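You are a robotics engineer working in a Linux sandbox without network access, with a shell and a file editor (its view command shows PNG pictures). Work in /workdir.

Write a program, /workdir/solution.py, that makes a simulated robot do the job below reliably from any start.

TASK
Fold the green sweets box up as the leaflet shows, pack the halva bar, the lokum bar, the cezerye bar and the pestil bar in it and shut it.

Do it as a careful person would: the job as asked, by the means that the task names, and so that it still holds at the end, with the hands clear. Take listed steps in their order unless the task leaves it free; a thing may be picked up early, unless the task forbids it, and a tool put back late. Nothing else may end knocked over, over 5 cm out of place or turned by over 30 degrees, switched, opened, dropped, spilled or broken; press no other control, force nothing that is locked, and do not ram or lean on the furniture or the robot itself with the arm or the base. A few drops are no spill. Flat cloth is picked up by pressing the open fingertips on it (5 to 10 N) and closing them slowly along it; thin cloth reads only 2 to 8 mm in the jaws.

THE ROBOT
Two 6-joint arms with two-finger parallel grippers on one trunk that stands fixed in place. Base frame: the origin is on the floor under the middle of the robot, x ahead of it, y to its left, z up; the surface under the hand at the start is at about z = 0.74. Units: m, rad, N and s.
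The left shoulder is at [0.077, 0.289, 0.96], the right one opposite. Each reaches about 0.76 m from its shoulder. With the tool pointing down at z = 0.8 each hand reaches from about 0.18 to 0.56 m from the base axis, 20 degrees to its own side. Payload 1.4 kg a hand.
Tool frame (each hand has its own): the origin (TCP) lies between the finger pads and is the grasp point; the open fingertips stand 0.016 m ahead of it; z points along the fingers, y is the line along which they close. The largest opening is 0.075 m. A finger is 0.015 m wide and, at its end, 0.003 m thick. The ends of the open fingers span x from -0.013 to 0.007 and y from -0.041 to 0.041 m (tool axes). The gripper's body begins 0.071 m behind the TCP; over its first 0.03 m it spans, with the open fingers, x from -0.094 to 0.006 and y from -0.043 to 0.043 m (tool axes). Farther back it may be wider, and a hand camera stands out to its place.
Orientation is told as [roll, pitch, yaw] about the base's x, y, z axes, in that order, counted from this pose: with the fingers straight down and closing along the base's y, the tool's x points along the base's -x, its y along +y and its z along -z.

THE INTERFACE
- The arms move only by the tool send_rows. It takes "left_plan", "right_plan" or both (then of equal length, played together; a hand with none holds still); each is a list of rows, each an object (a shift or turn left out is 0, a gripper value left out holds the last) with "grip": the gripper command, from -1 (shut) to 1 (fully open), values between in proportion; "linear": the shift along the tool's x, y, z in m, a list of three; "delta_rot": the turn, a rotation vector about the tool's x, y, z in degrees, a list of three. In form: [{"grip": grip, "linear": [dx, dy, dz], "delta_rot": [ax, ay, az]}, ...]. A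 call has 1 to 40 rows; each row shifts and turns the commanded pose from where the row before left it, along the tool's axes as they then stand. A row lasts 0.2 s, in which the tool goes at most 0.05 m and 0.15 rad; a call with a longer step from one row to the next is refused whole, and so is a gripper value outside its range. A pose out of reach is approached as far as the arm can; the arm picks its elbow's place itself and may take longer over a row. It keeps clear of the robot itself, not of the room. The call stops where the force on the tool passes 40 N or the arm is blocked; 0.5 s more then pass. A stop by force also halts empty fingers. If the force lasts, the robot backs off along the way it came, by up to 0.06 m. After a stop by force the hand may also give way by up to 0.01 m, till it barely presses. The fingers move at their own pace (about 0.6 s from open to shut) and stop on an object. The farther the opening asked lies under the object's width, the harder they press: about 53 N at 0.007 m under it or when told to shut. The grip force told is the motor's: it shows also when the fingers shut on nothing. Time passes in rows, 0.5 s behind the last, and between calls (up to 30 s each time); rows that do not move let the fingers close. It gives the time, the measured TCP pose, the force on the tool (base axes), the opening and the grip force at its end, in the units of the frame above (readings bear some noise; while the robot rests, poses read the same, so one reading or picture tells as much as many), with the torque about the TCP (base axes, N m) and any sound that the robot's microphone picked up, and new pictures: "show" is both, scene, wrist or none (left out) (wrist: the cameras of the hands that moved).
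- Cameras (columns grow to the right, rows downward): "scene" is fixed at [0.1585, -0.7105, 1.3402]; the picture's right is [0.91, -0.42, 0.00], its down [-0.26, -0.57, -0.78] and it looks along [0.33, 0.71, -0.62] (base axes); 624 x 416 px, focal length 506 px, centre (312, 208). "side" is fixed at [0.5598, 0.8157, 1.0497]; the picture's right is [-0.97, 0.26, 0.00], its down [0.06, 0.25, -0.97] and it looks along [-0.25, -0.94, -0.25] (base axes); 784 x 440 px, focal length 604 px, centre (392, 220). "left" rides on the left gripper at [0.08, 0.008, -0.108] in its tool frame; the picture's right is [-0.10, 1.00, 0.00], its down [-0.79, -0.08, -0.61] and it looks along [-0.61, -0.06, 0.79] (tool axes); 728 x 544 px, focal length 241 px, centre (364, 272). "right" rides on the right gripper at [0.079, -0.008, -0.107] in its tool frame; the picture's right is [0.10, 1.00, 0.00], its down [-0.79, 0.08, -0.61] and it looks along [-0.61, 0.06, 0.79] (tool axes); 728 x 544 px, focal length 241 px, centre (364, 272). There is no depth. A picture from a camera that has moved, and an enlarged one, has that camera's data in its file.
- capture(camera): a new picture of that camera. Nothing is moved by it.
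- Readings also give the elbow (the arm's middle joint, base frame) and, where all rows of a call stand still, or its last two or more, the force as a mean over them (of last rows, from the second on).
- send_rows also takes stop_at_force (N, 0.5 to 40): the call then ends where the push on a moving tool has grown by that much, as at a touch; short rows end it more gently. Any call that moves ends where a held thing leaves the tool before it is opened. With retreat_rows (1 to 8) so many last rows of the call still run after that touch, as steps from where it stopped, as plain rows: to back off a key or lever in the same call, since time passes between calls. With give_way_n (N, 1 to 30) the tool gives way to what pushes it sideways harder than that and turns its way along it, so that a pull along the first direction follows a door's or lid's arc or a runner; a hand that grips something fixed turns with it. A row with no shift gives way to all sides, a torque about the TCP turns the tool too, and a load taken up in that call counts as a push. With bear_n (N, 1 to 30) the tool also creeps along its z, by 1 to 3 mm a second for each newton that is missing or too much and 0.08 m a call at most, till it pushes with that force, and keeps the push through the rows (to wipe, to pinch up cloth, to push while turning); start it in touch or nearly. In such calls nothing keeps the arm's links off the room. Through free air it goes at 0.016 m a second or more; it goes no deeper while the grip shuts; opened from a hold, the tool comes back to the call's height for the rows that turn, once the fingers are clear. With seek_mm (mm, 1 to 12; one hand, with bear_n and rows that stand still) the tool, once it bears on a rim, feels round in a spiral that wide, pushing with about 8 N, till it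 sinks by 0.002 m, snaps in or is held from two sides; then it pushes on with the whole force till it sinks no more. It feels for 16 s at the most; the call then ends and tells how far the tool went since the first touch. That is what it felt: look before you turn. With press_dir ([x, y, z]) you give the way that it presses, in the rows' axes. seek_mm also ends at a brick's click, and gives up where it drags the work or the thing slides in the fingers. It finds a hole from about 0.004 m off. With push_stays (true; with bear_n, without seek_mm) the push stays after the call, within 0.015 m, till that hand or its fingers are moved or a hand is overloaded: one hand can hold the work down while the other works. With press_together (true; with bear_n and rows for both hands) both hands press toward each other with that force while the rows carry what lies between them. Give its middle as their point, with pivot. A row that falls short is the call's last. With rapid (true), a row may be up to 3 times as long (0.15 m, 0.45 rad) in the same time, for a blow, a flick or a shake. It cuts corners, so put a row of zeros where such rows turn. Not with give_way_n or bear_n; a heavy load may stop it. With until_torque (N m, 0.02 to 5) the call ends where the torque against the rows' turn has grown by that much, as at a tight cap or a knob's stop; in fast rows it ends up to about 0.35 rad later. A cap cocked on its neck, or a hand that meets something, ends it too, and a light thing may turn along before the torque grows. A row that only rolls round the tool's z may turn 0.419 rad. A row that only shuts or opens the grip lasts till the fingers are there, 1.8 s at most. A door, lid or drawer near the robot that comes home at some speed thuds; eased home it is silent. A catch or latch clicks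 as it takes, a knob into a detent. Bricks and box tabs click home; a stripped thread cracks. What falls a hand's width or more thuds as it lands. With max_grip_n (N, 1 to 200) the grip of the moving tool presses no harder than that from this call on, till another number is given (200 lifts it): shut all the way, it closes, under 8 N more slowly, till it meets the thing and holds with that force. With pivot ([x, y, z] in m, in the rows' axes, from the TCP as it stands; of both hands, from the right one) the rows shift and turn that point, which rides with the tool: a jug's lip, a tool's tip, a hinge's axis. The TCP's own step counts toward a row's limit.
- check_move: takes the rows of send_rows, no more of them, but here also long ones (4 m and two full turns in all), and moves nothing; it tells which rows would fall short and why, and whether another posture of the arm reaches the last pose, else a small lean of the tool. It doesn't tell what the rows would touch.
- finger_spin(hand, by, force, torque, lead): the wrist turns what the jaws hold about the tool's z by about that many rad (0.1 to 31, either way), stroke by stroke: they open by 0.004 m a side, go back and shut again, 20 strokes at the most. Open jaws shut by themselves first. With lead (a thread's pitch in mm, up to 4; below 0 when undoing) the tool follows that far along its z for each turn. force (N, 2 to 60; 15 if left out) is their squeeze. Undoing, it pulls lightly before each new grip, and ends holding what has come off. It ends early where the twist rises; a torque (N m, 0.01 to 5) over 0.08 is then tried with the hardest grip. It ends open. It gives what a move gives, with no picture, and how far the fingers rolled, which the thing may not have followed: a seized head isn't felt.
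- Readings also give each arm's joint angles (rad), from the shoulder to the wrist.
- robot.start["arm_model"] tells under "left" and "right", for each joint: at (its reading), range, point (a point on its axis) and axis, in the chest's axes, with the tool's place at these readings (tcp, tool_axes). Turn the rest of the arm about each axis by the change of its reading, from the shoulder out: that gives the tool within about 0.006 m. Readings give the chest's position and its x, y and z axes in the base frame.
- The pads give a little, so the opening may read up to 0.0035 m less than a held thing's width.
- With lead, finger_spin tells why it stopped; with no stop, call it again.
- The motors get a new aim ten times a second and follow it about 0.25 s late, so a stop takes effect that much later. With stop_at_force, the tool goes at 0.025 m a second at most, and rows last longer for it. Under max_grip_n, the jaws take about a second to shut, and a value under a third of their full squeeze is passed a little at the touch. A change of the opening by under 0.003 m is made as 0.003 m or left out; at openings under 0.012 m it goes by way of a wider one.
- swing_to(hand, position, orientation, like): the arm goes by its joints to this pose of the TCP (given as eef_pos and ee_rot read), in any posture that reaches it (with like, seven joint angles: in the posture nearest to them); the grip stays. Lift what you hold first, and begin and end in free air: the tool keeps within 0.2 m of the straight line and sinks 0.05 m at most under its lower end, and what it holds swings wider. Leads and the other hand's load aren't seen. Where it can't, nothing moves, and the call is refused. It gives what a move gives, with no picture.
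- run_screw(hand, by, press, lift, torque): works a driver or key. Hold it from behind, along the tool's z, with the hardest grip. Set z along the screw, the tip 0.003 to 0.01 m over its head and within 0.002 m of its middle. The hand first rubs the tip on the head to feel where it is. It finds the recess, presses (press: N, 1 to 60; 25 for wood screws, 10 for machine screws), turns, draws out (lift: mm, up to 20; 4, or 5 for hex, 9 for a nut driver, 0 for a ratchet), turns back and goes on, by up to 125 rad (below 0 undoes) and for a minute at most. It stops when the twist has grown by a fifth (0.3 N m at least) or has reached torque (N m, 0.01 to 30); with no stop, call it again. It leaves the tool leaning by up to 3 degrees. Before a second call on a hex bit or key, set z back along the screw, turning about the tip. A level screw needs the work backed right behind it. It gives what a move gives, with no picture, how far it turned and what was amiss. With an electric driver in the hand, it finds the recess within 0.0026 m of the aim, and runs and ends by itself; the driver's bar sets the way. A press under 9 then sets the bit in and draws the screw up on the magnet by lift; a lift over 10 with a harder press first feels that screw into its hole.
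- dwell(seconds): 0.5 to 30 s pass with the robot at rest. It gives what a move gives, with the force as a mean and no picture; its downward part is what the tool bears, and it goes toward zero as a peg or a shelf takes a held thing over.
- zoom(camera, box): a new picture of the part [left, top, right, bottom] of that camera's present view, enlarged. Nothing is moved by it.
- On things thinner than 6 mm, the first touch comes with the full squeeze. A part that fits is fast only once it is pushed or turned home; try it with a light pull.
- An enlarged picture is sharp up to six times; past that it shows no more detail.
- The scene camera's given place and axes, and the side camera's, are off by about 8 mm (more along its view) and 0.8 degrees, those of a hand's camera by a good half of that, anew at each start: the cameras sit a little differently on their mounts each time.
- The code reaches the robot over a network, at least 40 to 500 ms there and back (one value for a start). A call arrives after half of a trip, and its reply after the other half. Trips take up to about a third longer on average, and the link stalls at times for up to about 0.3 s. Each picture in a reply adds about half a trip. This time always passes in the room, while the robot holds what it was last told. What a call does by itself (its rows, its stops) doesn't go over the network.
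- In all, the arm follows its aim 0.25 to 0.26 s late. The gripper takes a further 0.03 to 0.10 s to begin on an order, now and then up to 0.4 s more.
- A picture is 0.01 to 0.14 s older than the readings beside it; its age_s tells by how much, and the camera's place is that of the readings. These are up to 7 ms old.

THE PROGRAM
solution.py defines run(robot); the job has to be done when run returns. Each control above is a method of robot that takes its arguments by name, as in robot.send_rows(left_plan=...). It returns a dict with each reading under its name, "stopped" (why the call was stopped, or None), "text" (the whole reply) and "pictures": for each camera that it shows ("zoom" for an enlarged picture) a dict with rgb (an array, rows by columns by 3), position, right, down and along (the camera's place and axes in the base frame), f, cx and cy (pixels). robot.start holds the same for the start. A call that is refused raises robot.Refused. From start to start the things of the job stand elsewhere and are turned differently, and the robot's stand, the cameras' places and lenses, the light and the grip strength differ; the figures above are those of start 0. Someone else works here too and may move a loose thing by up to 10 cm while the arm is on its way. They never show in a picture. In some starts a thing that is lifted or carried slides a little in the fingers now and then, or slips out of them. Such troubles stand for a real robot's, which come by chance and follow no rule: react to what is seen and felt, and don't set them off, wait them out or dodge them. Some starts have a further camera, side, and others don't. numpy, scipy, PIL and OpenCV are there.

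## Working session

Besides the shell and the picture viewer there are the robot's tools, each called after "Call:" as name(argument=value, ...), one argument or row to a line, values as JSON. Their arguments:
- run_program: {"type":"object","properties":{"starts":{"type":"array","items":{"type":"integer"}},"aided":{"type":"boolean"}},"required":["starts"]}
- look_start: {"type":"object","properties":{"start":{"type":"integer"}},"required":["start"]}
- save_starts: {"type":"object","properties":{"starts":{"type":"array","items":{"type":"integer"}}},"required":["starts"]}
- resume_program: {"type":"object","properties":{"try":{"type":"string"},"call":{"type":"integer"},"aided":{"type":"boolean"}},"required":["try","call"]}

Start 0 reads:
t: 0.0
left_eef_pos: [0.3193, 0.1073, 0.9491]
left_ee_rot: [0.009, -0.01, -0.012]
left_ft_force: [-0.5, 0.2, -0.2]
left_ft_torque: [0.03, 0.01, 0.02]
left_grip_width: 0.0751
left_grip_force: 0.1
left_joint angles: [0.572, 0.335, 0.0, 1.553, 1.248, 1.585, 0.562]
left_elbow: [0.15, 0.2421, 1.2091]
right_eef_pos: [0.3344, -0.2088, 0.9492]
right_ee_rot: [0.012, 0.002, 0.003]
right_ft_force: [0.1, 0.4, -0.6]
right_ft_torque: [-0.02, -0.03, 0.01]
right_grip_width: 0.0751
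right_grip_force: 0.0
right_joint angles: [0.274, 0.23, 0.0, 1.691, 1.22, 1.559, 0.269]
right_elbow: [0.137, -0.278, 1.217]
chest position: [-0.0, 0.0, 0.9601]
chest axes: [[1.0, -0.0002, 0.0], [0.0002, 1.0, 0.0], [0.0, 0.0, 1.0]]
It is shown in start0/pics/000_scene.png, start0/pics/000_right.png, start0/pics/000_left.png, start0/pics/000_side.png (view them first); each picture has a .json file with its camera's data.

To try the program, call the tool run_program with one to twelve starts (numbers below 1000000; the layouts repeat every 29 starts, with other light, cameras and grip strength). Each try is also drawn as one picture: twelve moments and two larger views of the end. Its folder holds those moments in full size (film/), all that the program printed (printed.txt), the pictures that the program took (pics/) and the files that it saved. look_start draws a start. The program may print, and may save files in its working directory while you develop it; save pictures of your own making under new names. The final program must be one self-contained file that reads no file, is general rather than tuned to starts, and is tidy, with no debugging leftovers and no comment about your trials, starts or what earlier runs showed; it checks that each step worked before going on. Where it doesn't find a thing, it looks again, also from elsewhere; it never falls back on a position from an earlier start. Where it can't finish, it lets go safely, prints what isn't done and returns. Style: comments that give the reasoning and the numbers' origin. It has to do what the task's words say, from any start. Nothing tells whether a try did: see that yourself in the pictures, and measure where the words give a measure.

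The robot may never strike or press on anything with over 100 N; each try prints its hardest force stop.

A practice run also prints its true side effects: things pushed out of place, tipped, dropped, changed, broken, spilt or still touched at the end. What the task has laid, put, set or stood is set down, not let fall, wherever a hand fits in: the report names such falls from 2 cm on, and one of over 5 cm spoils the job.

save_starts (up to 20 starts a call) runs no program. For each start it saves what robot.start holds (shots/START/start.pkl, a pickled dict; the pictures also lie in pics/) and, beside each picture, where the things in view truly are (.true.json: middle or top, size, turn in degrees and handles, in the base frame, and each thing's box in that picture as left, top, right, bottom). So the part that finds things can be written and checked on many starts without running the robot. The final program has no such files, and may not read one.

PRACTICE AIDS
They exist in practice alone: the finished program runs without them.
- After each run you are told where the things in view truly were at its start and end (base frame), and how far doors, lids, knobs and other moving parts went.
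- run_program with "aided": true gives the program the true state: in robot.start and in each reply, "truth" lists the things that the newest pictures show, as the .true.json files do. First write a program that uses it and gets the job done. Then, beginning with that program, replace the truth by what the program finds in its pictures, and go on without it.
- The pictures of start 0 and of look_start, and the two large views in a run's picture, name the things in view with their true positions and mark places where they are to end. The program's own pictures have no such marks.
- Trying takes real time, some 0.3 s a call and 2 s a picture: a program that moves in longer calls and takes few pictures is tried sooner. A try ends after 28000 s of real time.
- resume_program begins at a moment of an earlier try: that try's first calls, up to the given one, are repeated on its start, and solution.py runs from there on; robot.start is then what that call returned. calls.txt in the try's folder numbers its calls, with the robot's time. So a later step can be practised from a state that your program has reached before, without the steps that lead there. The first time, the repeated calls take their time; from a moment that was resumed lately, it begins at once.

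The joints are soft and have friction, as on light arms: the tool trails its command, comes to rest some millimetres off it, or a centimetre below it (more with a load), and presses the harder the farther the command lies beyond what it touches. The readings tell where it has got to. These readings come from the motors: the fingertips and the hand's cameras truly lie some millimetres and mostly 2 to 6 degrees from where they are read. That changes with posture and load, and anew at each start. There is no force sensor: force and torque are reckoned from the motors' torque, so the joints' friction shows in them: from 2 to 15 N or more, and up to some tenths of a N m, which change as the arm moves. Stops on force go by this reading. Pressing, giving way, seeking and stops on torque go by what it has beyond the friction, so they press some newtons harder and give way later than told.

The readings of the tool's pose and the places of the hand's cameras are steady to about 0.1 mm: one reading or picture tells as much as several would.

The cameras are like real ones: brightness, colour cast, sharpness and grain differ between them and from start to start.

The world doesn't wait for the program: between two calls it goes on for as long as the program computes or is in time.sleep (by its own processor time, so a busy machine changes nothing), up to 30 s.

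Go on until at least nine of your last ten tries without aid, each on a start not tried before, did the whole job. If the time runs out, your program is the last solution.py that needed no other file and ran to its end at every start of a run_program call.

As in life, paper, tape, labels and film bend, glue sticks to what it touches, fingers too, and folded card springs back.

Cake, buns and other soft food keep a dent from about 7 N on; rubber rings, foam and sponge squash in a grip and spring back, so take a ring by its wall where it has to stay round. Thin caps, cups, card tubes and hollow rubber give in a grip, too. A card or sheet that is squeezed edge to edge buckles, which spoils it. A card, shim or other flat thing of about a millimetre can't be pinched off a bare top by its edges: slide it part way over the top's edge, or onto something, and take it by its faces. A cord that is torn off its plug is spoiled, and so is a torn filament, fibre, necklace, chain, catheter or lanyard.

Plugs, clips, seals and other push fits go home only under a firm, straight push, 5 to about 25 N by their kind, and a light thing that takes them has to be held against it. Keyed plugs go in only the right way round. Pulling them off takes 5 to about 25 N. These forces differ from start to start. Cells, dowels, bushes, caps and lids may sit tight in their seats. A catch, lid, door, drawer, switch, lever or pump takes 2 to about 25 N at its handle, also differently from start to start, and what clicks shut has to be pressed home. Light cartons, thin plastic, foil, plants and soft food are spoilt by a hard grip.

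```bash
cd /workdir; ls -laR . | head -50; cat start0/pics/*.json | head -150; nproc; free -g
```

```text
.:
total 16
drwxr-xr-x  4 agent agent 4096 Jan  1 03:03 .
drwxr-xr-x 22 root  root  4096 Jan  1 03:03 ..
drwxr-xr-x  2 agent agent 4096 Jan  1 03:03 pics
drwxr-xr-x  3 agent agent 4096 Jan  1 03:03 start0

./pics:
total 8
drwxr-xr-x 2 agent agent 4096 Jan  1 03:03 .
drwxr-xr-x 4 agent agent 4096 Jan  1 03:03 ..

./start0:
total 12
drwxr-xr-x 3 agent agent 4096 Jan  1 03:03 .
drwxr-xr-x 4 agent agent 4096 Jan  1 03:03 ..
drwxr-xr-x 2 agent agent 4096 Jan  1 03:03 pics

./start0/pics:
total 1988
drwxr-xr-x 2 agent agent   4096 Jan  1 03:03 .
drwxr-xr-x 3 agent agent   4096 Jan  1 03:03 ..
-rw-r--r-- 1 agent agent    197 Jan  1  1970 000_left.json
-rw-r--r-- 1 agent agent 534449 Jan  1  1970 000_left.png
-rw-r--r-- 1 agent agent    199 Jan  1  1970 000_right.json
-rw-r--r-- 1 agent agent 580412 Jan  1  1970 000_right.png
-rw-r--r-- 1 agent agent    198 Jan  1  1970 000_scene.json
-rw-r--r-- 1 agent agent 381786 Jan  1  1970 000_scene.png
-rw-r--r-- 1 agent agent    198 Jan  1  1970 000_side.json
-rw-r--r-- 1 agent agent 506224 Jan  1  1970 000_side.png
{"position": [0.2376, 0.1157, 1.0555], "right": [0.109, 0.994, 0.0091], "down": [0.7788, -0.0912, 0.6206], "along": [0.6177, -0.0605, -0.7841], "f": 240.8, "cx": 364.0, "cy": 272.0, "age_s": 0.031}{"position": [0.2564, -0.2183, 1.0568], "right": [-0.1021, 0.9948, 0.0113], "down": [0.7872, 0.0738, 0.6122], "along": [0.6082, 0.0714, -0.7906], "f": 240.8, "cx": 364.0, "cy": 272.0, "age_s": 0.041}{"position": [0.1585, -0.7105, 1.3402], "right": [0.9089, -0.417, 0.0], "down": [-0.2605, -0.5678, -0.7809], "along": [0.3256, 0.7097, -0.6247], "f": 505.8, "cx": 312.0, "cy": 208.0, "age_s": 0.064}{"position": [0.5598, 0.8157, 1.0497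], "right": [-0.9667, 0.2559, 0.0], "down": [0.0649, 0.2451, -0.9673], "along": [-0.2475, -0.9351, -0.2535], "f": 604.4, "cx": 392.0, "cy": 220.0, "age_s": 0.051}2
               total        used        free      shared  buff/cache   available
Mem:               3           0           3           0           0           3
Swap:              0           0           0
```

View /workdir/start0/pics/000_scene.png

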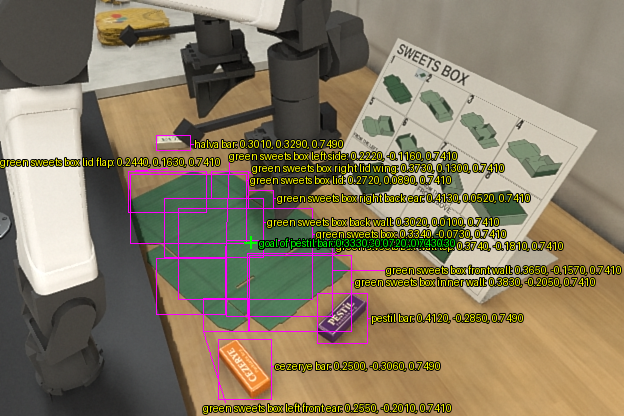

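View /workdir/start0/pics/000_right.png

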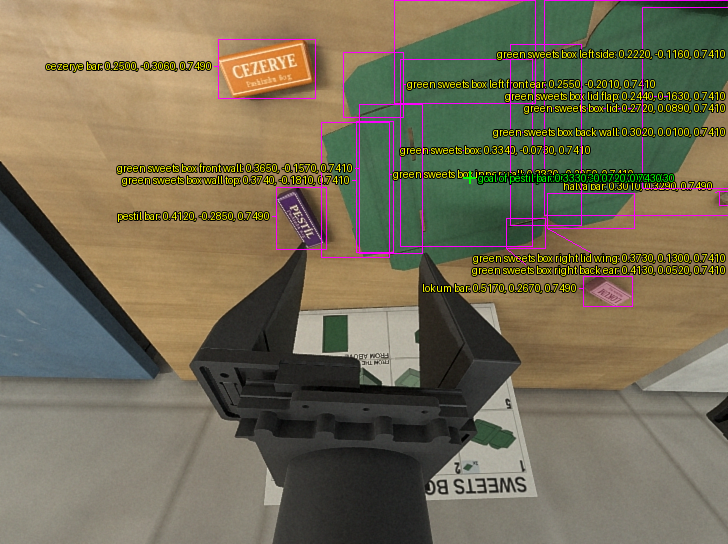

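View /workdir/start0/pics/000_left.png

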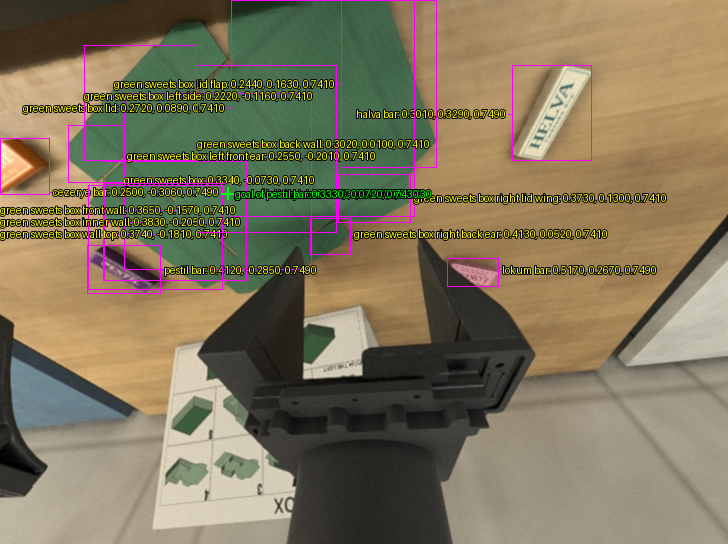

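View /workdir/start0/pics/000_side.png

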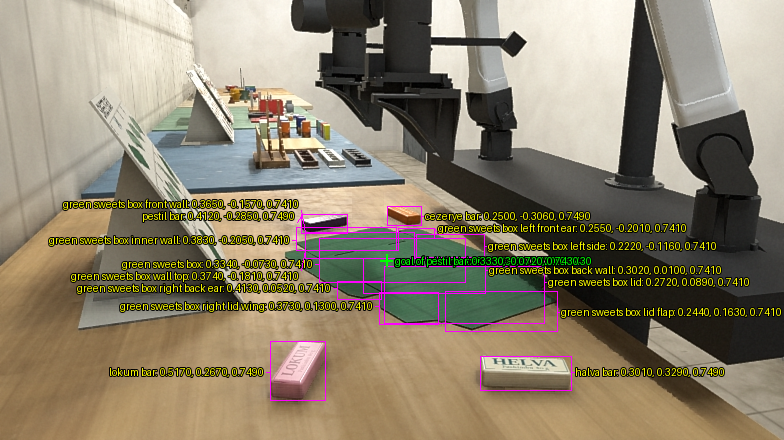

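Call:
save_starts(
  starts=[0,1,2,3,4,5,6,7,8,9,10,11,12,13,14,15,16,17,18,19],
)

```text
shots/0: start.pkl, pics/000_scene.true.json, pics/000_right.true.json, pics/000_left.true.json, pics/000_side.true.json
shots/1: start.pkl, pics/000_scene.true.json, pics/000_right.true.json, pics/000_left.true.json, pics/000_side.true.json
shots/2: start.pkl, pics/000_scene.true.json, pics/000_right.true.json, pics/000_left.true.json, pics/000_side.true.json
shots/3: start.pkl, pics/000_scene.true.json, pics/000_right.true.json, pics/000_left.true.json, pics/000_side.true.json
shots/4: start.pkl, pics/000_scene.true.json, pics/000_right.true.json, pics/000_left.true.json, pics/000_side.true.json
shots/5: start.pkl, pics/000_scene.true.json, pics/000_right.true.json, pics/000_left.true.json, pics/000_side.true.json
shots/6: start.pkl, pics/000_scene.true.json, pics/000_right.true.json, pics/000_left.true.json, pics/000_side.true.json
shots/7: start.pkl, pics/000_scene.true.json, pics/000_right.true.json, pics/000_left.true.json, pics/000_side.true.json
shots/8: start.pkl, pics/000_scene.true.json, pics/000_right.true.json, pics/000_left.true.json, pics/000_side.true.json
shots/9: start.pkl, pics/000_scene.true.json, pics/000_right.true.json, pics/000_left.true.json, pics/000_side.true.json
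shots/10: start.pkl, pics/000_scene.true.json, pics/000_right.true.json, pics/000_left.true.json, pics/000_side.true.json
shots/11: start.pkl, pics/000_scene.true.json, pics/000_right.true.json, pics/000_left.true.json, pics/000_side.true.json
shots/12: start.pkl, pics/000_scene.true.json, pics/000_right.true.json, pics/000_left.true.json, pics/000_side.true.json
shots/13: start.pkl, pics/000_scene.true.json, pics/000_right.true.json, pics/000_left.true.json, pics/000_side.true.json
shots/14: start.pkl, pics/000_scene.true.json, pics/000_right.true.json, pics/000_left.true.json, pics/000_side.true.json
shots/15: start.pkl, pics/000_scene.true.json, pics/000_right.true.json, pics/000_left.true.json, pics/000_side.true.json
shots/16: start.pkl, pics/000_scene.true.json, pics/000_right.true.json, pics/000_left.true.json, pics/000_side.true.json
shots/17: start.pkl, pics/000_scene.true.json, pics/000_right.true.json, pics/000_left.true.json, pics/000_side.true.json
shots/18: start.pkl, pics/000_scene.true.json, pics/000_right.true.json, pics/000_left.true.json, pics/000_side.true.json
shots/19: start.pkl, pics/000_scene.true.json, pics/000_right.true.json, pics/000_left.true.json, pics/000_side.true.json
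```

Call:
save_starts(
  starts=[20,21,22,23,24,25,26,27,28],
)

```text
shots/20: start.pkl, pics/000_scene.true.json, pics/000_right.true.json, pics/000_left.true.json, pics/000_side.true.json
shots/21: start.pkl, pics/000_scene.true.json, pics/000_right.true.json, pics/000_left.true.json, pics/000_side.true.json
shots/22: start.pkl, pics/000_scene.true.json, pics/000_right.true.json, pics/000_left.true.json, pics/000_side.true.json
shots/23: start.pkl, pics/000_scene.true.json, pics/000_right.true.json, pics/000_left.true.json, pics/000_side.true.json
shots/24: start.pkl, pics/000_scene.true.json, pics/000_right.true.json, pics/000_left.true.json, pics/000_side.true.json
shots/25: start.pkl, pics/000_scene.true.json, pics/000_right.true.json, pics/000_left.true.json, pics/000_side.true.json
shots/26: start.pkl, pics/000_scene.true.json, pics/000_right.true.json, pics/000_left.true.json, pics/000_side.true.json
shots/27: start.pkl, pics/000_scene.true.json, pics/000_right.true.json, pics/000_left.true.json, pics/000_side.true.json
shots/28: start.pkl, pics/000_scene.true.json, pics/000_right.true.json, pics/000_left.true.json, pics/000_side.true.json
```

```bash
cd /workdir; ls shots/0 shots/0/pics; python3 -c "
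import pickle,json
s=pickle.load(open('shots/0/start.pkl','rb'))
for k,v in s.items():
    if k=='pictures':
        for c,p in v.items(): print(c,{a:(b if a!='rgb' else b.shape) for a,b in p.items()})
    else: print(k,v)
"; cat shots/0/pics/000_scene.true.json; python3 --version; pip list 2>/dev/null
```

```text
shots/0:
pics
start.pkl

shots/0/pics:
000_left.json
000_left.png
000_left.true.json
000_right.json
000_right.png
000_right.true.json
000_scene.json
000_scene.png
000_scene.true.json
000_side.json
000_side.png
000_side.true.json
stopped None
text t: 0.0
left_eef_pos: [0.3193, 0.1073, 0.9491]
left_ee_rot: [0.009, -0.01, -0.012]
left_ft_force: [-0.5, 0.2, -0.2]
left_ft_torque: [0.03, 0.01, 0.02]
left_grip_width: 0.0751
left_grip_force: 0.1
left_joint angles: [0.572, 0.335, 0.0, 1.553, 1.248, 1.585, 0.562]
left_elbow: [0.15, 0.2421, 1.2091]
right_eef_pos: [0.3344, -0.2088, 0.9492]
right_ee_rot: [0.012, 0.002, 0.003]
right_ft_force: [0.1, 0.4, -0.6]
right_ft_torque: [-0.02, -0.03, 0.01]
right_grip_width: 0.0751
right_grip_force: 0.0
right_joint angles: [0.274, 0.23, 0.0, 1.691, 1.22, 1.559, 0.269]
right_elbow: [0.137, -0.278, 1.217]
chest position: [-0.0, 0.0, 0.9601]
chest axes: [[1.0, -0.0002, 0.0], [0.0002, 1.0, 0.0], [0.0, 0.0, 1.0]]
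t 0.0
left_eef_pos [0.3193, 0.1073, 0.9491]
left_ee_rot [0.009, -0.01, -0.012]
left_ft_force [-0.5, 0.2, -0.2]
left_ft_torque [0.03, 0.01, 0.02]
left_grip_width 0.0751
left_grip_force 0.1
left_joint angles [0.572, 0.335, 0.0, 1.553, 1.248, 1.585, 0.562]
left_elbow [0.15, 0.2421, 1.2091]
right_eef_pos [0.3344, -0.2088, 0.9492]
right_ee_rot [0.012, 0.002, 0.003]
right_ft_force [0.1, 0.4, -0.6]
right_ft_torque [-0.02, -0.03, 0.01]
right_grip_width 0.0751
right_grip_force 0.0
right_joint angles [0.274, 0.23, 0.0, 1.691, 1.22, 1.559, 0.269]
right_elbow [0.137, -0.278, 1.217]
chest position [-0.0, 0.0, 0.9601]
chest axes [[1.0, -0.0002, 0.0], [0.0002, 1.0, 0.0], [0.0, 0.0, 1.0]]
scene {'position': array([ 0.1585, -0.7105,  1.3402]), 'right': array([ 0.9089, -0.417 ,  0.    ]), 'down': array([-0.2605, -0.5678, -0.7809]), 'along': array([ 0.3256,  0.7097, -0.6247]), 'f': 505.8, 'cx': 312.0, 'cy': 208.0, 'age_s': 0.064, 'rgb': (416, 624, 3)}
right {'position': array([ 0.2564, -0.2183,  1.0568]), 'right': array([-0.1021,  0.9948,  0.0113]), 'down': array([0.7872, 0.0738, 0.6122]), 'along': array([ 0.6082,  0.0714, -0.7906]), 'f': 240.8, 'cx': 364.0, 'cy': 272.0, 'age_s': 0.041, 'rgb': (544, 728, 3)}
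left {'position': array([0.2376, 0.1157, 1.0555]), 'right': array([0.109 , 0.994 , 0.0091]), 'down': array([ 0.7788, -0.0912,  0.6206]), 'along': array([ 0.6177, -0.0605, -0.7841]), 'f': 240.8, 'cx': 364.0, 'cy': 272.0, 'age_s': 0.031, 'rgb': (544, 728, 3)}
side {'position': array([0.5598, 0.8157, 1.0497]), 'right': array([-0.9667,  0.2559,  0.    ]), 'down': array([ 0.0649,  0.2451, -0.9673]), 'along': array([-0.2475, -0.9351, -0.2535]), 'f': 604.4, 'cx': 392.0, 'cy': 220.0, 'age_s': 0.051, 'rgb': (440, 784, 3)}
arm_model {'left': {'at': [0.57317, 0.33475, 0.0, 1.55334, 1.24861, 1.58406, 0.5613], 'range': [[-2.58309, 3.01942], [-1.53589, 2.05949], [0.0, 0.0], [0.03491, 3.05433], [-1.53589, 1.53589], [0.03491, 3.10669], [-2.05949, 2.05949]], 'point': [[0.06, 0.3, -0.0409], [0.0768, 0.2891, 0.0], [0.0768, 0.2891, 0.0], [0.1497, 0.2421, 0.2493], [0.361, 0.1057, 0.2299], [0.3945, 0.0841, 0.1561], [0.3617, 0.1058, 0.1206]], 'axis': [[0.0, 0.0, -1.0], [0.5423, 0.8402, 0.0], [0.0, 0.0, 0.0], [0.5423, 0.8402, 0.0], [0.5423, 0.8402, 0.0], [0.8402, -0.5422, 0.005], [-0.0114, -0.0084, 0.9999]], 'slides': [False, False, False, False, False, False, False], 'tcp': [0.3192, 0.1075, -0.0109], 'tool_axes': [[-0.9999, 0.0118, -0.0113], [0.0117, 0.9999, 0.0086], [0.0114, 0.0084, -0.9999]]}, 'right': {'at': [0.27367, 0.22951, 0.0, 1.6907, 1.21929, 1.55875, 0.2693], 'range': [[-2.58309, 3.01942], [-1.53589, 2.05949], [0.0, 0.0], [0.03491, 3.05433], [-1.53589, 1.53589], [0.03491, 3.10669], [-2.05949, 2.05949]], 'point': [[0.06, -0.3, -0.0409], [0.0792, -0.2946, 0.0], [0.0792, -0.2946, 0.0], [0.1371, -0.2783, 0.2571], [0.3785, -0.2106, 0.2296], [0.4167, -0.1999, 0.1557], [0.3786, -0.2101, 0.1203]], 'axis': [[0.0, 0.0, 1.0], [-0.2702, 0.9628, 0.0], [0.0, 0.0, 0.0], [-0.2702, 0.9628, 0.0], [-0.2702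, 0.9628, 0.0], [-0.9628, -0.2702, -0.002], [-0.0013, 0.0122, -0.9999]], 'slides': [False, False, False, False, False, False, False], 'tcp': [0.3344, -0.2087, -0.0107], 'tool_axes': [[-1.0, -0.0043, 0.0013], [-0.0043, 0.9999, 0.0122], [-0.0013, 0.0122, -0.9999]]}}
{"time_s": 0.0, "things": [{"name": "green sweets box", "centre": [0.334, -0.073, 0.741], "size": [0.193, 0.133, 0.003], "yaw": 21.0, "tilt": 0, "foot_top_z": [0.74, 0.743], "box": [178, 208, 312, 299]}, {"name": "halva bar", "centre": [0.301, 0.329, 0.749], "size": [0.085, 0.032, 0.019], "yaw": 162.0, "tilt": 0, "foot_top_z": [0.74, 0.759], "box": [156, 135, 190, 150]}, {"name": "green sweets box inside", "top": [0.333, -0.072, 0.743], "size": [0.166, 0.096], "yaw": 21.0}, {"name": "lokum bar", "centre": [0.517, 0.267, 0.749], "size": [0.085, 0.032, 0.019], "yaw": -113.0, "tilt": 0, "foot_top_z": [0.74, 0.759]}, {"name": "cezerye bar", "centre": [0.25, -0.306, 0.749], "size": [0.085, 0.032, 0.019], "yaw": 104.0, "tilt": 0, "foot_top_z": [0.74, 0.759], "box": [218, 339, 271, 399]}, {"name": "pestil bar", "centre": [0.412, -0.285, 0.749], "size": [0.085, 0.032, 0.019], "yaw": 25.0, "tilt": 0, "foot_top_z": [0.74, 0.759], "box": [317, 293, 367, 343]}, {"name": "green sweets box lid", "centre": [0.272, 0.089, 0.741], "moves": "turns", "axis": [0.94, 0.35, 0.0], "pivot": [0.294, 0.031, 0.741], "now": -0.0, "shut_open": [90.0, 0.0], "box": [130, 174, 246, 243]}, {"name": "green sweets box wall top", "centre": [0.374, -0.181, 0.741], "moves": "turns", "axis": [-0.94, -0.35, 0.0], "pivot": [0.373, -0.178, 0.741], "now": -0.0, "shut_open": [90.0, 0.0], "box": [247, 253, 332, 316]}, {"name": "green sweets box inner wall", "centre": [0.383, -0.205, 0.741], "handles": [[0.388, -0.218, 0.741]], "moves": "turns", "axis": [-0.94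, -0.35, 0.0], "pivot": [0.376, -0.184, 0.741], "now": 0.0, "shut_open": [90.0, 0.0], "box": [249, 255, 351, 331]}, {"name": "green sweets box right lid wing", "centre": [0.373, 0.13, 0.741], "handles": [[0.381, 0.144, 0.741]], "moves": "turns", "axis": [0.35, -0.94, 0.0], "pivot": [0.358, 0.121, 0.741], "now": 0.0, "shut_open": [90.0, 0.0], "box": [211, 171, 248, 198]}, {"name": "green sweets box front wall", "centre": [0.365, -0.157, 0.741], "moves": "turns", "axis": [-0.94, -0.35, 0.0], "pivot": [0.357, -0.136, 0.741], "now": -0.0, "shut_open": [90.0, 0.0], "box": [226, 240, 332, 316]}, {"name": "green sweets box left front ear", "centre": [0.255, -0.201, 0.741], "handles": [[0.271, -0.219, 0.741]], "moves": "turns", "axis": [-0.94, -0.35, 0.0], "pivot": [0.244, -0.175, 0.741], "now": -0.0, "shut_open": [90.0, 0.0], "box": [203, 298, 248, 331]}, {"name": "green sweets box lid flap", "centre": [0.244, 0.163, 0.741], "handles": [[0.24, 0.173, 0.741]], "moves": "turns", "axis": [0.94, 0.35, 0.0], "pivot": [0.251, 0.146, 0.741], "now": 0.0, "shut_open": [90.0, 0.0], "box": [128, 171, 206, 212]}, {"name": "green sweets box back wall", "centre": [0.302, 0.01, 0.741], "moves": "turns", "axis": [0.94, 0.35, 0.0], "pivot": [0.31, -0.011, 0.741], "now": -0.0, "shut_open": [90.0, 0.0], "box": [164, 198, 263, 257]}, {"name": "green sweets box right back ear", "centre": [0.413, 0.052, 0.741], "handles": [[0.403, 0.068, 0.741]], "moves": "turns", "axis": [0.94, 0.35, 0.0], "pivot": [0.423, 0.028, 0.741], "now": 0.0, "shut_open": [90.0, 0.0], "box": [248, 190, 273, 208]}, {"name": "green sweets box left side", "centre": [0.222, -0.116, 0.741], "moves": "turns", "axis": [-0.35, 0.94, 0.0], "pivot": [0.243, -0.108, 0.741], "now": 0.0, "shut_open": [90.0, 0.0], "box": [156, 258, 225, 314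]}]}Python 3.13.15
```

```bash
cd /workdir; cat > solution.py <<'EOF'
import numpy as np
from PIL import Image
def run(robot):
    r=robot.zoom(camera="scene", box=[330,30,600,230])
    r=robot.zoom(camera="scene", box=[330,120,600,320])
    for i,b in enumerate([[370,50,470,125],[440,70,540,145],[490,110,590,185],[345,95,445,170],[400,120,500,195],[460,160,560,235],[330,130,430,205],[390,170,490,245],[440,200,540,275]]):
        r=robot.zoom(camera="scene", box=b)
    print(r['text'])
    r=robot.zoom(camera="scene", box=[110,150,370,340])
EOF
python3 -c "
import json,glob
for s in range(29):
    T={}
    for f in glob.glob(f'shots/{s}/pics/*.true.json'):
        for t in json.load(open(f))['things']: T[t['name']]=t
    b=T['green sweets box']
    print(s,len(glob.glob(f'shots/{s}/pics/*.png')),b['centre'],b['size'],b['yaw'],'lid',T['green sweets box lid']['centre'],[ (n[:3],T[n]['centre'][:2],T[n]['yaw']) for n in T if n.endswith('bar')], T['halva bar']['size'] if 'halva bar' in T else None)
"
python3 -c "
import json,glob
T={}
for f in glob.glob(f'shots/0/pics/*.true.json'):
    for t in json.load(open(f))['things']: T[t['name']]=t
for t in T.values(): print(t)
"
```

```text
0 4 [0.334, -0.073, 0.741] [0.193, 0.133, 0.003] 21.0 lid [0.272, 0.089, 0.741] [('hal', [0.301, 0.329], 162.0), ('lok', [0.517, 0.267], -113.0), ('cez', [0.25, -0.306], 104.0), ('pes', [0.412, -0.285], 25.0)] [0.085, 0.032, 0.019]
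1 4 [0.416, 0.061, 0.741] [0.193, 0.133, 0.003] 19.0 lid [0.361, 0.225, 0.741] [('hal', [0.291, 0.396], 41.0), ('lok', [0.604, 0.426], -43.0), ('cez', [0.277, -0.187], -6.0), ('pes', [0.441, -0.275], -46.0)] [0.085, 0.032, 0.019]
2 4 [0.333, -0.114, 0.741] [0.193, 0.133, 0.003] -28.0 lid [0.414, 0.039, 0.741] [('hal', [0.206, 0.254], 67.0), ('lok', [0.515, 0.259], 33.0), ('cez', [0.504, -0.294], -96.0), ('pes', [0.396, -0.453], -65.0)] [0.085, 0.032, 0.019]
3 4 [0.29, 0.01, 0.741] [0.193, 0.133, 0.003] 22.0 lid [0.224, 0.17, 0.741] [('hal', [0.226, 0.35], 7.0), ('lok', [0.401, 0.345], 165.0), ('cez', [0.194, -0.262], 146.0), ('pes', [0.43, -0.252], -24.0)] [0.085, 0.032, 0.019]
4 4 [0.32, 0.022, 0.741] [0.193, 0.133, 0.003] 20.0 lid [0.259, 0.185, 0.741] [('hal', [0.332, 0.346], -179.0), ('lok', [0.516, 0.29], 154.0), ('cez', [0.223, -0.355], -102.0), ('pes', [0.42, -0.276], 19.0)] [0.085, 0.032, 0.019]
5 4 [0.353, -0.021, 0.741] [0.193, 0.133, 0.003] -15.0 lid [0.397, 0.147, 0.741] [('hal', [0.312, 0.33], -23.0), ('lok', [0.47, 0.328], 60.0), ('cez', [0.215, -0.354], 161.0), ('pes', [0.436, -0.33], -132.0)] [0.085, 0.032, 0.019]
6 4 [0.464, -0.066, 0.741] [0.193, 0.133, 0.003] -7.0 lid [0.485, 0.106, 0.741] [('hal', [0.325, 0.258], 101.0), ('lok', [0.646, 0.208], 42.0), ('cez', [0.475, -0.354], 151.0), ('pes', [0.342, -0.355], -141.0)] [0.085, 0.032, 0.019]
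7 4 [0.394, -0.186, 0.741] [0.193, 0.133, 0.003] 9.0 lid [0.367, -0.015, 0.741] [('hal', [0.297, 0.228], 61.0), ('lok', [0.627, 0.201], -118.0), ('cez', [0.319, -0.429], -13.0), ('pes', [0.487, -0.405], -77.0)] [0.085, 0.032, 0.019]
8 4 [0.271, 0.104, 0.741] [0.193, 0.133, 0.003] 28.0 lid [0.188, 0.257, 0.741] [('hal', [0.246, 0.457], -128.0), ('lok', [0.309, 0.372], -176.0), ('cez', [0.217, -0.242], -153.0), ('pes', [0.392, -0.223], -116.0)] [0.085, 0.032, 0.019]
{'name': 'green sweets box', 'centre': [0.334, -0.073, 0.741], 'size': [0.193, 0.133, 0.003], 'yaw': 21.0, 'tilt': 0, 'foot_top_z': [0.74, 0.743], 'box': [124, 93, 311, 269]}
{'name': 'halva bar', 'centre': [0.301, 0.329, 0.749], 'size': [0.085, 0.032, 0.019], 'yaw': 162.0, 'tilt': 0, 'foot_top_z': [0.74, 0.759], 'box': [512, 65, 591, 160]}
{'name': 'green sweets box inside', 'top': [0.333, -0.072, 0.743], 'size': [0.166, 0.096], 'yaw': 21.0}
{'name': 'lokum bar', 'centre': [0.517, 0.267, 0.749], 'size': [0.085, 0.032, 0.019], 'yaw': -113.0, 'tilt': 0, 'foot_top_z': [0.74, 0.759], 'box': [447, 258, 498, 286]}
{'name': 'cezerye bar', 'centre': [0.25, -0.306, 0.749], 'size': [0.085, 0.032, 0.019], 'yaw': 104.0, 'tilt': 0, 'foot_top_z': [0.74, 0.759], 'box': [0, 138, 49, 194]}
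{'name': 'pestil bar', 'centre': [0.412, -0.285, 0.749], 'size': [0.085, 0.032, 0.019], 'yaw': 25.0, 'tilt': 0, 'foot_top_z': [0.74, 0.759], 'box': [87, 245, 160, 293]}
{'name': 'green sweets box lid', 'centre': [0.272, 0.089, 0.741], 'moves': 'turns', 'axis': [0.94, 0.35, 0.0], 'pivot': [0.294, 0.031, 0.741], 'now': -0.0, 'shut_open': [90.0, 0.0], 'box': [231, 0, 414, 216]}
{'name': 'green sweets box wall top', 'centre': [0.374, -0.181, 0.741], 'moves': 'turns', 'axis': [-0.94, -0.35, 0.0], 'pivot': [0.373, -0.178, 0.741], 'now': -0.0, 'shut_open': [90.0, 0.0], 'box': [104, 183, 225, 280]}
{'name': 'green sweets box inner wall', 'centre': [0.383, -0.205, 0.741], 'handles': [[0.388, -0.218, 0.741]], 'moves': 'turns', 'axis': [-0.94, -0.35, 0.0], 'pivot': [0.376, -0.184, 0.741], 'now': 0.0, 'shut_open': [90.0, 0.0], 'box': [88, 185, 222, 289]}
{'name': 'green sweets box right lid wing', 'centre': [0.373, 0.13, 0.741], 'handles': [[0.381, 0.144, 0.741]], 'moves': 'turns', 'axis': [0.35, -0.94, 0.0], 'pivot': [0.358, 0.121, 0.741], 'now': 0.0, 'shut_open': [90.0, 0.0], 'box': [338, 174, 410, 222]}
{'name': 'green sweets box front wall', 'centre': [0.365, -0.157, 0.741], 'moves': 'turns', 'axis': [-0.94, -0.35, 0.0], 'pivot': [0.357, -0.136, 0.741], 'now': -0.0, 'shut_open': [90.0, 0.0], 'box': [103, 161, 246, 280]}
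{'name': 'green sweets box left front ear', 'centre': [0.255, -0.201, 0.741], 'handles': [[0.271, -0.219, 0.741]], 'moves': 'turns', 'axis': [-0.94, -0.35, 0.0], 'pivot': [0.244, -0.175, 0.741], 'now': -0.0, 'shut_open': [90.0, 0.0], 'box': [68, 125, 123, 182]}
{'name': 'green sweets box lid flap', 'centre': [0.244, 0.163, 0.741], 'handles': [[0.24, 0.173, 0.741]], 'moves': 'turns', 'axis': [0.94, 0.35, 0.0], 'pivot': [0.251, 0.146, 0.741], 'now': 0.0, 'shut_open': [90.0, 0.0], 'box': [341, 0, 436, 167]}
{'name': 'green sweets box back wall', 'centre': [0.302, 0.01, 0.741], 'moves': 'turns', 'axis': [0.94, 0.35, 0.0], 'pivot': [0.31, -0.011, 0.741], 'now': -0.0, 'shut_open': [90.0, 0.0], 'box': [197, 65, 336, 232]}
{'name': 'green sweets box right back ear', 'centre': [0.413, 0.052, 0.741], 'handles': [[0.403, 0.068, 0.741]], 'moves': 'turns', 'axis': [0.94, 0.35, 0.0], 'pivot': [0.423, 0.028, 0.741], 'now': 0.0, 'shut_open': [90.0, 0.0], 'box': [310, 218, 350, 254]}
{'name': 'green sweets box left side', 'centre': [0.222, -0.116, 0.741], 'moves': 'turns', 'axis': [-0.35, 0.94, 0.0], 'pivot': [0.243, -0.108, 0.741], 'now': 0.0, 'shut_open': [90.0, 0.0], 'box': [84, 45, 195, 160]}Traceback (most recent call last):
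  File "<string>", line 8, in <module>
    print(s,len(glob.glob(f'shots/{s}/pics/*.png')),b['centre'],b['size'],b['yaw'],'lid',T['green sweets box lid']['centre'],[ (n[:3],T[n]['centre'][:2],T[n]['yaw']) for n in T if n.endswith('bar')], T['halva bar']['size'] if 'halva bar' in T else None)
                                                                                         ~^^^^^^^^^^^^^^^^^^^^^^^^
KeyError: 'green sweets box lid'
```

Call:
run_program(
  starts=[0],
  aided=true,
)

```text
start 0: the program ran to its end; ended at 1 s after 12 calls; force stops 0; side effects: none; picture: runs/003_start0/film.png
truly, at the start (base frame, m): green sweets box middle [0.334, -0.073, 0.741], turned 21.0 degrees; halva bar middle [0.301, 0.329, 0.749], turned 162.0 degrees; green sweets box inside top [0.333, -0.072, 0.743], turned 21.0 degrees; lokum bar middle [0.517, 0.267, 0.749], turned -113.0 degrees; cezerye bar middle [0.25, -0.306, 0.749], turned 104.0 degrees; pestil bar middle [0.412, -0.285, 0.749], turned 25.0 degrees; green sweets box lid middle [0.272, 0.089, 0.741], turned to -0.0 degrees (shut 90.0, open 0.0); green sweets box wall top middle [0.374, -0.181, 0.741], turned to -0.0 degrees (shut 90.0, open 0.0); green sweets box inner wall middle [0.383, -0.205, 0.741], turned to 0.0 degrees (shut 90.0, open 0.0); green sweets box right lid wing middle [0.373, 0.13, 0.741], turned to 0.0 degrees (shut 90.0, open 0.0); green sweets box front wall middle [0.365, -0.157, 0.741], turned to -0.0 degrees (shut 90.0, open 0.0); green sweets box left front ear middle [0.255, -0.201, 0.741], turned to -0.0 degrees (shut 90.0, open 0.0); green sweets box lid flap middle [0.244, 0.163, 0.741], turned to 0.0 degrees (shut 90.0, open 0.0); green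 sweets box back wall middle [0.302, 0.01, 0.741], turned to -0.0 degrees (shut 90.0, open 0.0); green sweets box right back ear middle [0.413, 0.052, 0.741], turned to 0.0 degrees (shut 90.0, open 0.0); green sweets box left side middle [0.222, -0.116, 0.741], turned to 0.0 degrees (shut 90.0, open 0.0)
truly, at the end (base frame, m): green sweets box middle [0.334, -0.073, 0.741], turned 21.0 degrees; halva bar middle [0.301, 0.329, 0.749], turned 162.0 degrees; green sweets box inside top [0.333, -0.072, 0.743], turned 21.0 degrees; lokum bar middle [0.517, 0.267, 0.749], turned -113.0 degrees; cezerye bar middle [0.25, -0.306, 0.749], turned 104.0 degrees; pestil bar middle [0.412, -0.285, 0.749], turned 25.0 degrees; green sweets box lid middle [0.272, 0.089, 0.741], turned to -0.0 degrees (shut 90.0, open 0.0); green sweets box wall top middle [0.374, -0.181, 0.741], turned to -0.0 degrees (shut 90.0, open 0.0); green sweets box inner wall middle [0.383, -0.205, 0.741], turned to 0.0 degrees (shut 90.0, open 0.0); green sweets box right lid wing middle [0.373, 0.13, 0.741], turned to 0.0 degrees (shut 90.0, open 0.0); green sweets box front wall middle [0.365, -0.157, 0.741], turned to -0.0 degrees (shut 90.0, open 0.0); green sweets box left front ear middle [0.255, -0.201, 0.741], turned to -0.0 degrees (shut 90.0, open 0.0); green sweets box lid flap middle [0.244, 0.163, 0.741], turned to 0.0 degrees (shut 90.0, open 0.0); green sweets box back wall middle [0.302, 0.01, 0.741], turned to -0.0 degrees (shut 90.0, open 0.0); green sweets box right back ear middle [0.413, 0.052, 0.741], turned to 0.0 degrees (shut 90.0, open 0.0); green sweets box left side middle [0.222, -0.116, 0.741], turned to 0.0 degrees (shut 90.0, open 0.0)
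truly, parts that move: green sweets box lid turns from 90 (shut) to 0 (open) degrees: -0 at the start, -0 to -0 on the way, -0 at the end; green sweets box wall top turns from 90 (shut) to 0 (open) degrees: -0 at the start, -0 to -0 on the way, -0 at the end; green sweets box inner wall turns from 90 (shut) to 0 (open) degrees: 0 at the start, 0 to 0 on the way, 0 at the end; green sweets box right lid wing turns from 90 (shut) to 0 (open) degrees: 0 at the start, 0 to 0 on the way, 0 at the end; green sweets box front wall turns from 90 (shut) to 0 (open) degrees: -0 at the start, -0 to -0 on the way, -0 at the end; green sweets box left front ear turns from 90 (shut) to 0 (open) degrees: -0 at the start, -0 to -0 on the way, -0 at the end; green sweets box lid flap turns from 90 (shut) to 0 (open) degrees: 0 at the start, 0 to 0 on the way, 0 at the end; green sweets box back wall turns from 90 (shut) to 0 (open) degrees: -0 at the start, -0 to -0 on the way, -0 at the end
5.55 times; it has an f, cx and cy of its own
```

```bash
cd /workdir; ls runs/003_start0 runs/003_start0/*; cat runs/003_start0/calls.txt; cat runs/003_start0/printed.txt
```

```text
runs/003_start0/calls.txt
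runs/003_start0/film.png
runs/003_start0/printed.txt
runs/003_start0/solution.py

runs/003_start0:
calls.txt
film
film.png
pics
printed.txt
solution.py

runs/003_start0/film:
00_0s.png
01_0s.png
02_0s.png
03_0s.png
04_0s.png
05_0s.png
06_1s.png
07_1s.png
08_1s.png
09_1s.png
10_1s.png
11_1s.png

runs/003_start0/pics:
000_left.json
000_left.png
000_right.json
000_right.png
000_scene.json
000_scene.png
000_side.json
000_side.png
001_zoom.json
001_zoom.png
002_zoom.json
002_zoom.png
003_zoom.json
003_zoom.png
004_zoom.json
004_zoom.png
005_zoom.json
005_zoom.png
006_zoom.json
006_zoom.png
007_zoom.json
007_zoom.png
008_zoom.json
008_zoom.png
009_zoom.json
009_zoom.png
010_zoom.json
010_zoom.png
011_zoom.json
011_zoom.png
012_zoom.json
012_zoom.png
1 0.1 s zoom
2 0.2 s zoom
3 0.3 s zoom
4 0.3 s zoom
5 0.4 s zoom
6 0.6 s zoom
7 0.6 s zoom
8 0.7 s zoom
9 0.8 s zoom
10 0.9 s zoom
11 1.0 s zoom
12 1.1 s zoom
5.55 times; it has an f, cx and cy of its own
```

View /workdir/runs/003_start0/pics/001_zoom.png

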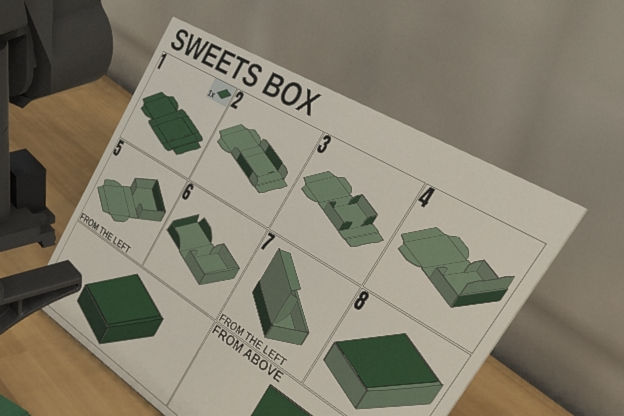

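View /workdir/runs/003_start0/pics/002_zoom.png

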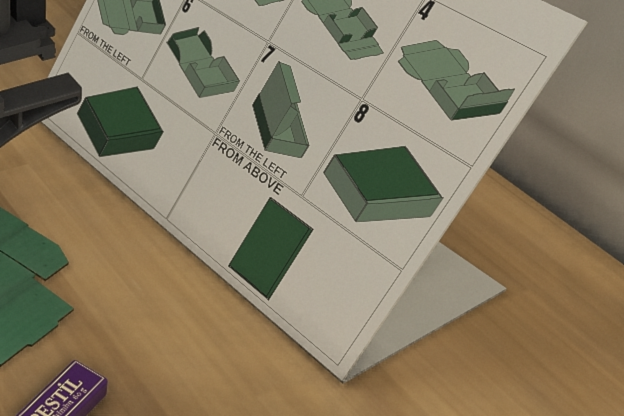

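View /workdir/runs/003_start0/pics/012_zoom.png

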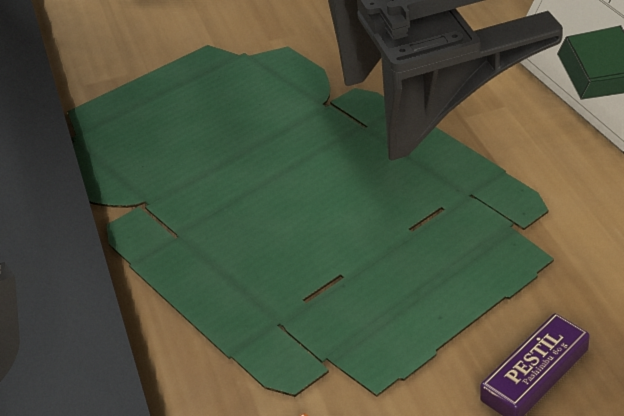

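```bash
cd /workdir; python3 -c "
from PIL import Image
ims=[Image.open(f'runs/003_start0/pics/{i:03d}_zoom.png') for i in range(3,12)]
print([i.size for i in ims])
W,H=ims[0].size
o=Image.new('RGB',(W*3,H*3))
for k,i in enumerate(ims): o.paste(i,((k%3)*W,(k//3)*H))
o.save('pics/leaf.png')
"
python3 -c "
import json,glob
for s in range(29):
    T={}
    for f in glob.glob(f'shots/{s}/pics/*.true.json'):
        for t in json.load(open(f))['things']: T[t['name']]=t
    b=T['green sweets box']
    print(s,len(glob.glob(f'shots/{s}/pics/*.png')),b['centre'],b['size'],b['yaw'],'lid',T.get('green sweets box lid',{}).get('centre'),[ (n[:3],T[n]['centre'][:2],T[n]['yaw']) for n in T if n.endswith('bar')], T['halva bar']['size'] if 'halva bar' in T else None)
"
```

```text
[(624, 416), (624, 416), (624, 416), (624, 416), (624, 416), (624, 416), (624, 416), (624, 416), (624, 416)]
0 4 [0.334, -0.073, 0.741] [0.193, 0.133, 0.003] 21.0 lid [0.272, 0.089, 0.741] [('hal', [0.301, 0.329], 162.0), ('lok', [0.517, 0.267], -113.0), ('cez', [0.25, -0.306], 104.0), ('pes', [0.412, -0.285], 25.0)] [0.085, 0.032, 0.019]
1 4 [0.416, 0.061, 0.741] [0.193, 0.133, 0.003] 19.0 lid [0.361, 0.225, 0.741] [('hal', [0.291, 0.396], 41.0), ('lok', [0.604, 0.426], -43.0), ('cez', [0.277, -0.187], -6.0), ('pes', [0.441, -0.275], -46.0)] [0.085, 0.032, 0.019]
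2 4 [0.333, -0.114, 0.741] [0.193, 0.133, 0.003] -28.0 lid [0.414, 0.039, 0.741] [('hal', [0.206, 0.254], 67.0), ('lok', [0.515, 0.259], 33.0), ('cez', [0.504, -0.294], -96.0), ('pes', [0.396, -0.453], -65.0)] [0.085, 0.032, 0.019]
3 4 [0.29, 0.01, 0.741] [0.193, 0.133, 0.003] 22.0 lid [0.224, 0.17, 0.741] [('hal', [0.226, 0.35], 7.0), ('lok', [0.401, 0.345], 165.0), ('cez', [0.194, -0.262], 146.0), ('pes', [0.43, -0.252], -24.0)] [0.085, 0.032, 0.019]
4 4 [0.32, 0.022, 0.741] [0.193, 0.133, 0.003] 20.0 lid [0.259, 0.185, 0.741] [('hal', [0.332, 0.346], -179.0), ('lok', [0.516, 0.29], 154.0), ('cez', [0.223, -0.355], -102.0), ('pes', [0.42, -0.276], 19.0)] [0.085, 0.032, 0.019]
5 4 [0.353, -0.021, 0.741] [0.193, 0.133, 0.003] -15.0 lid [0.397, 0.147, 0.741] [('hal', [0.312, 0.33], -23.0), ('lok', [0.47, 0.328], 60.0), ('cez', [0.215, -0.354], 161.0), ('pes', [0.436, -0.33], -132.0)] [0.085, 0.032, 0.019]
6 4 [0.464, -0.066, 0.741] [0.193, 0.133, 0.003] -7.0 lid [0.485, 0.106, 0.741] [('hal', [0.325, 0.258], 101.0), ('lok', [0.646, 0.208], 42.0), ('cez', [0.475, -0.354], 151.0), ('pes', [0.342, -0.355], -141.0)] [0.085, 0.032, 0.019]
7 4 [0.394, -0.186, 0.741] [0.193, 0.133, 0.003] 9.0 lid [0.367, -0.015, 0.741] [('hal', [0.297, 0.228], 61.0), ('lok', [0.627, 0.201], -118.0), ('cez', [0.319, -0.429], -13.0), ('pes', [0.487, -0.405], -77.0)] [0.085, 0.032, 0.019]
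8 4 [0.271, 0.104, 0.741] [0.193, 0.133, 0.003] 28.0 lid [0.188, 0.257, 0.741] [('hal', [0.246, 0.457], -128.0), ('lok', [0.309, 0.372], -176.0), ('cez', [0.217, -0.242], -153.0), ('pes', [0.392, -0.223], -116.0)] [0.085, 0.032, 0.019]
9 4 [0.361, -0.109, 0.741] [0.193, 0.133, 0.003] -140.0 lid None [('hal', [0.289, 0.234], -108.0), ('lok', [0.635, 0.156], -15.0), ('cez', [0.299, -0.319], -2.0), ('pes', [0.474, -0.473], 10.0)] [0.085, 0.032, 0.019]
10 4 [0.274, -0.087, 0.741] [0.193, 0.133, 0.003] 8.0 lid [0.25, 0.084, 0.741] [('hal', [0.289, 0.244], 74.0), ('lok', [0.488, 0.239], -68.0), ('cez', [0.249, -0.402], -151.0), ('pes', [0.36, -0.46], -68.0)] [0.085, 0.032, 0.019]
11 4 [0.473, -0.054, 0.741] [0.193, 0.133, 0.003] -31.0 lid [0.562, 0.094, 0.741] [('hal', [0.406, 0.384], 176.0), ('lok', [0.561, 0.328], -172.0), ('cez', [0.334, -0.245], 63.0), ('pes', [0.441, -0.326], -10.0)] [0.085, 0.032, 0.019]
12 4 [0.37, 0.008, 0.741] [0.193, 0.133, 0.003] 1.0 lid [0.367, 0.182, 0.741] [('hal', [0.567, 0.266], -8.0), ('lok', [0.356, 0.365], 61.0), ('cez', [0.582, -0.415], 62.0), ('pes', [0.287, -0.271], -114.0)] [0.085, 0.032, 0.019]
13 4 [0.394, -0.13, 0.741] [0.193, 0.133, 0.003] -13.0 lid [0.434, 0.039, 0.741] [('hal', [0.338, 0.217], 172.0), ('lok', [0.488, 0.262], -65.0), ('cez', [0.325, -0.442], 76.0), ('pes', [0.547, -0.359], 13.0)] [0.085, 0.032, 0.019]
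14 4 [0.413, -0.053, 0.741] [0.193, 0.133, 0.003] -14.0 lid [0.456, 0.115, 0.741] [('hal', [0.384, 0.423], -171.0), ('lok', [0.324, 0.331], 84.0), ('cez', [0.503, -0.273], 87.0), ('pes', [0.329, -0.303], 100.0)] [0.085, 0.032, 0.019]
15 4 [0.365, 0.065, 0.741] [0.193, 0.133, 0.003] 28.0 lid [0.284, 0.218, 0.741] [('hal', [0.304, 0.377], 157.0), ('lok', [0.495, 0.341], 20.0), ('cez', [0.277, -0.311], 161.0), ('pes', [0.287, -0.205], 159.0)] [0.085, 0.032, 0.019]
16 4 [0.44, 0.028, 0.741] [0.193, 0.133, 0.003] 2.0 lid [0.434, 0.201, 0.741] [('hal', [0.518, 0.425], 56.0), ('lok', [0.415, 0.356], -158.0), ('cez', [0.44, -0.282], 84.0), ('pes', [0.562, -0.302], -83.0)] [0.085, 0.032, 0.019]
17 4 [0.371, 0.039, 0.741] [0.193, 0.133, 0.003] 6.0 lid [0.353, 0.211, 0.741] [('hal', [0.431, 0.532], -130.0), ('lok', [0.4, 0.405], 119.0), ('cez', [0.315, -0.347], 55.0), ('pes', [0.201, -0.226], 33.0)] [0.085, 0.032, 0.019]
18 4 [0.477, 0.039, 0.741] [0.193, 0.133, 0.003] 6.0 lid [0.459, 0.211, 0.741] [('hal', [0.52, 0.463], 97.0), ('lok', [0.456, 0.358], -45.0), ('cez', [0.442, -0.283], -79.0), ('pes', [0.658, -0.283], 36.0)] [0.085, 0.032, 0.019]
19 4 [0.434, -0.166, 0.741] [0.193, 0.133, 0.003] 13.0 lid [0.395, 0.002, 0.741] [('hal', [0.344, 0.216], -124.0), ('lok', [0.306, 0.319], -19.0), ('cez', [0.463, -0.431], 146.0), ('pes', [0.662, -0.386], 99.0)] [0.085, 0.032, 0.019]
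20 4 [0.354, -0.071, 0.741] [0.193, 0.133, 0.003] 0.0 lid [0.354, 0.102, 0.741] [('hal', [0.273, 0.258], -1.0), ('lok', [0.446, 0.293], 77.0), ('cez', [0.25, -0.302], -4.0), ('pes', [0.401, -0.289], -174.0)] [0.085, 0.032, 0.019]
21 4 [0.339, -0.004, 0.741] [0.193, 0.133, 0.003] -11.0 lid None [('hal', [0.364, 0.465], -83.0), ('lok', [0.552, 0.309], -67.0), ('cez', [0.268, -0.252], -125.0), ('pes', [0.49, -0.262], -21.0)] [0.085, 0.032, 0.019]
22 4 [0.29, 0.142, 0.741] [0.193, 0.133, 0.003] -142.0 lid [0.397, 0.005, 0.741] [('hal', [0.202, 0.334], 172.0), ('lok', [0.386, 0.383], 65.0), ('cez', [0.193, -0.14], -54.0), ('pes', [0.367, -0.245], 173.0)] [0.085, 0.032, 0.019]
23 4 [0.358, 0.125, 0.741] [0.193, 0.133, 0.003] -167.0 lid [0.398, -0.044, 0.741] [('hal', [0.373, 0.373], 5.0), ('lok', [0.224, 0.419], 78.0), ('cez', [0.353, -0.224], 30.0), ('pes', [0.193, -0.212], 116.0)] [0.085, 0.032, 0.019]
24 4 [0.412, -0.051, 0.741] [0.193, 0.133, 0.003] -15.0 lid [0.458, 0.116, 0.741] [('hal', [0.478, 0.307], -2.0), ('lok', [0.28, 0.181], 53.0), ('cez', [0.381, -0.36], -2.0), ('pes', [0.526, -0.306], -121.0)] [0.085, 0.032, 0.019]
25 4 [0.417, -0.028, 0.741] [0.193, 0.133, 0.003] 2.0 lid [0.41, 0.145, 0.741] [('hal', [0.299, 0.36], 133.0), ('lok', [0.394, 0.46], -14.0), ('cez', [0.318, -0.236], -159.0), ('pes', [0.51, -0.257], 19.0)] [0.085, 0.032, 0.019]
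26 4 [0.468, 0.022, 0.741] [0.193, 0.133, 0.003] -8.0 lid None [('hal', [0.643, 0.425], 109.0), ('lok', [0.44, 0.372], 54.0), ('cez', [0.331, -0.144], -78.0), ('pes', [0.614, -0.188], 35.0)] [0.085, 0.032, 0.019]
27 4 [0.332, 0.013, 0.741] [0.193, 0.133, 0.003] 3.0 lid [0.323, 0.186, 0.741] [('hal', [0.384, 0.402], -8.0), ('lok', [0.575, 0.344], -119.0), ('cez', [0.54, -0.379], -5.0), ('pes', [0.318, -0.281], -94.0)] [0.085, 0.032, 0.019]
28 4 [0.499, 0.122, 0.741] [0.193, 0.133, 0.003] 3.0 lid [0.491, 0.295, 0.741] [('hal', [0.384, 0.4], -131.0), ('lok', [0.67, 0.287], 0.0), ('cez', [0.38, -0.232], 107.0), ('pes', [0.538, -0.199], -16.0)] [0.085, 0.032, 0.019]
```

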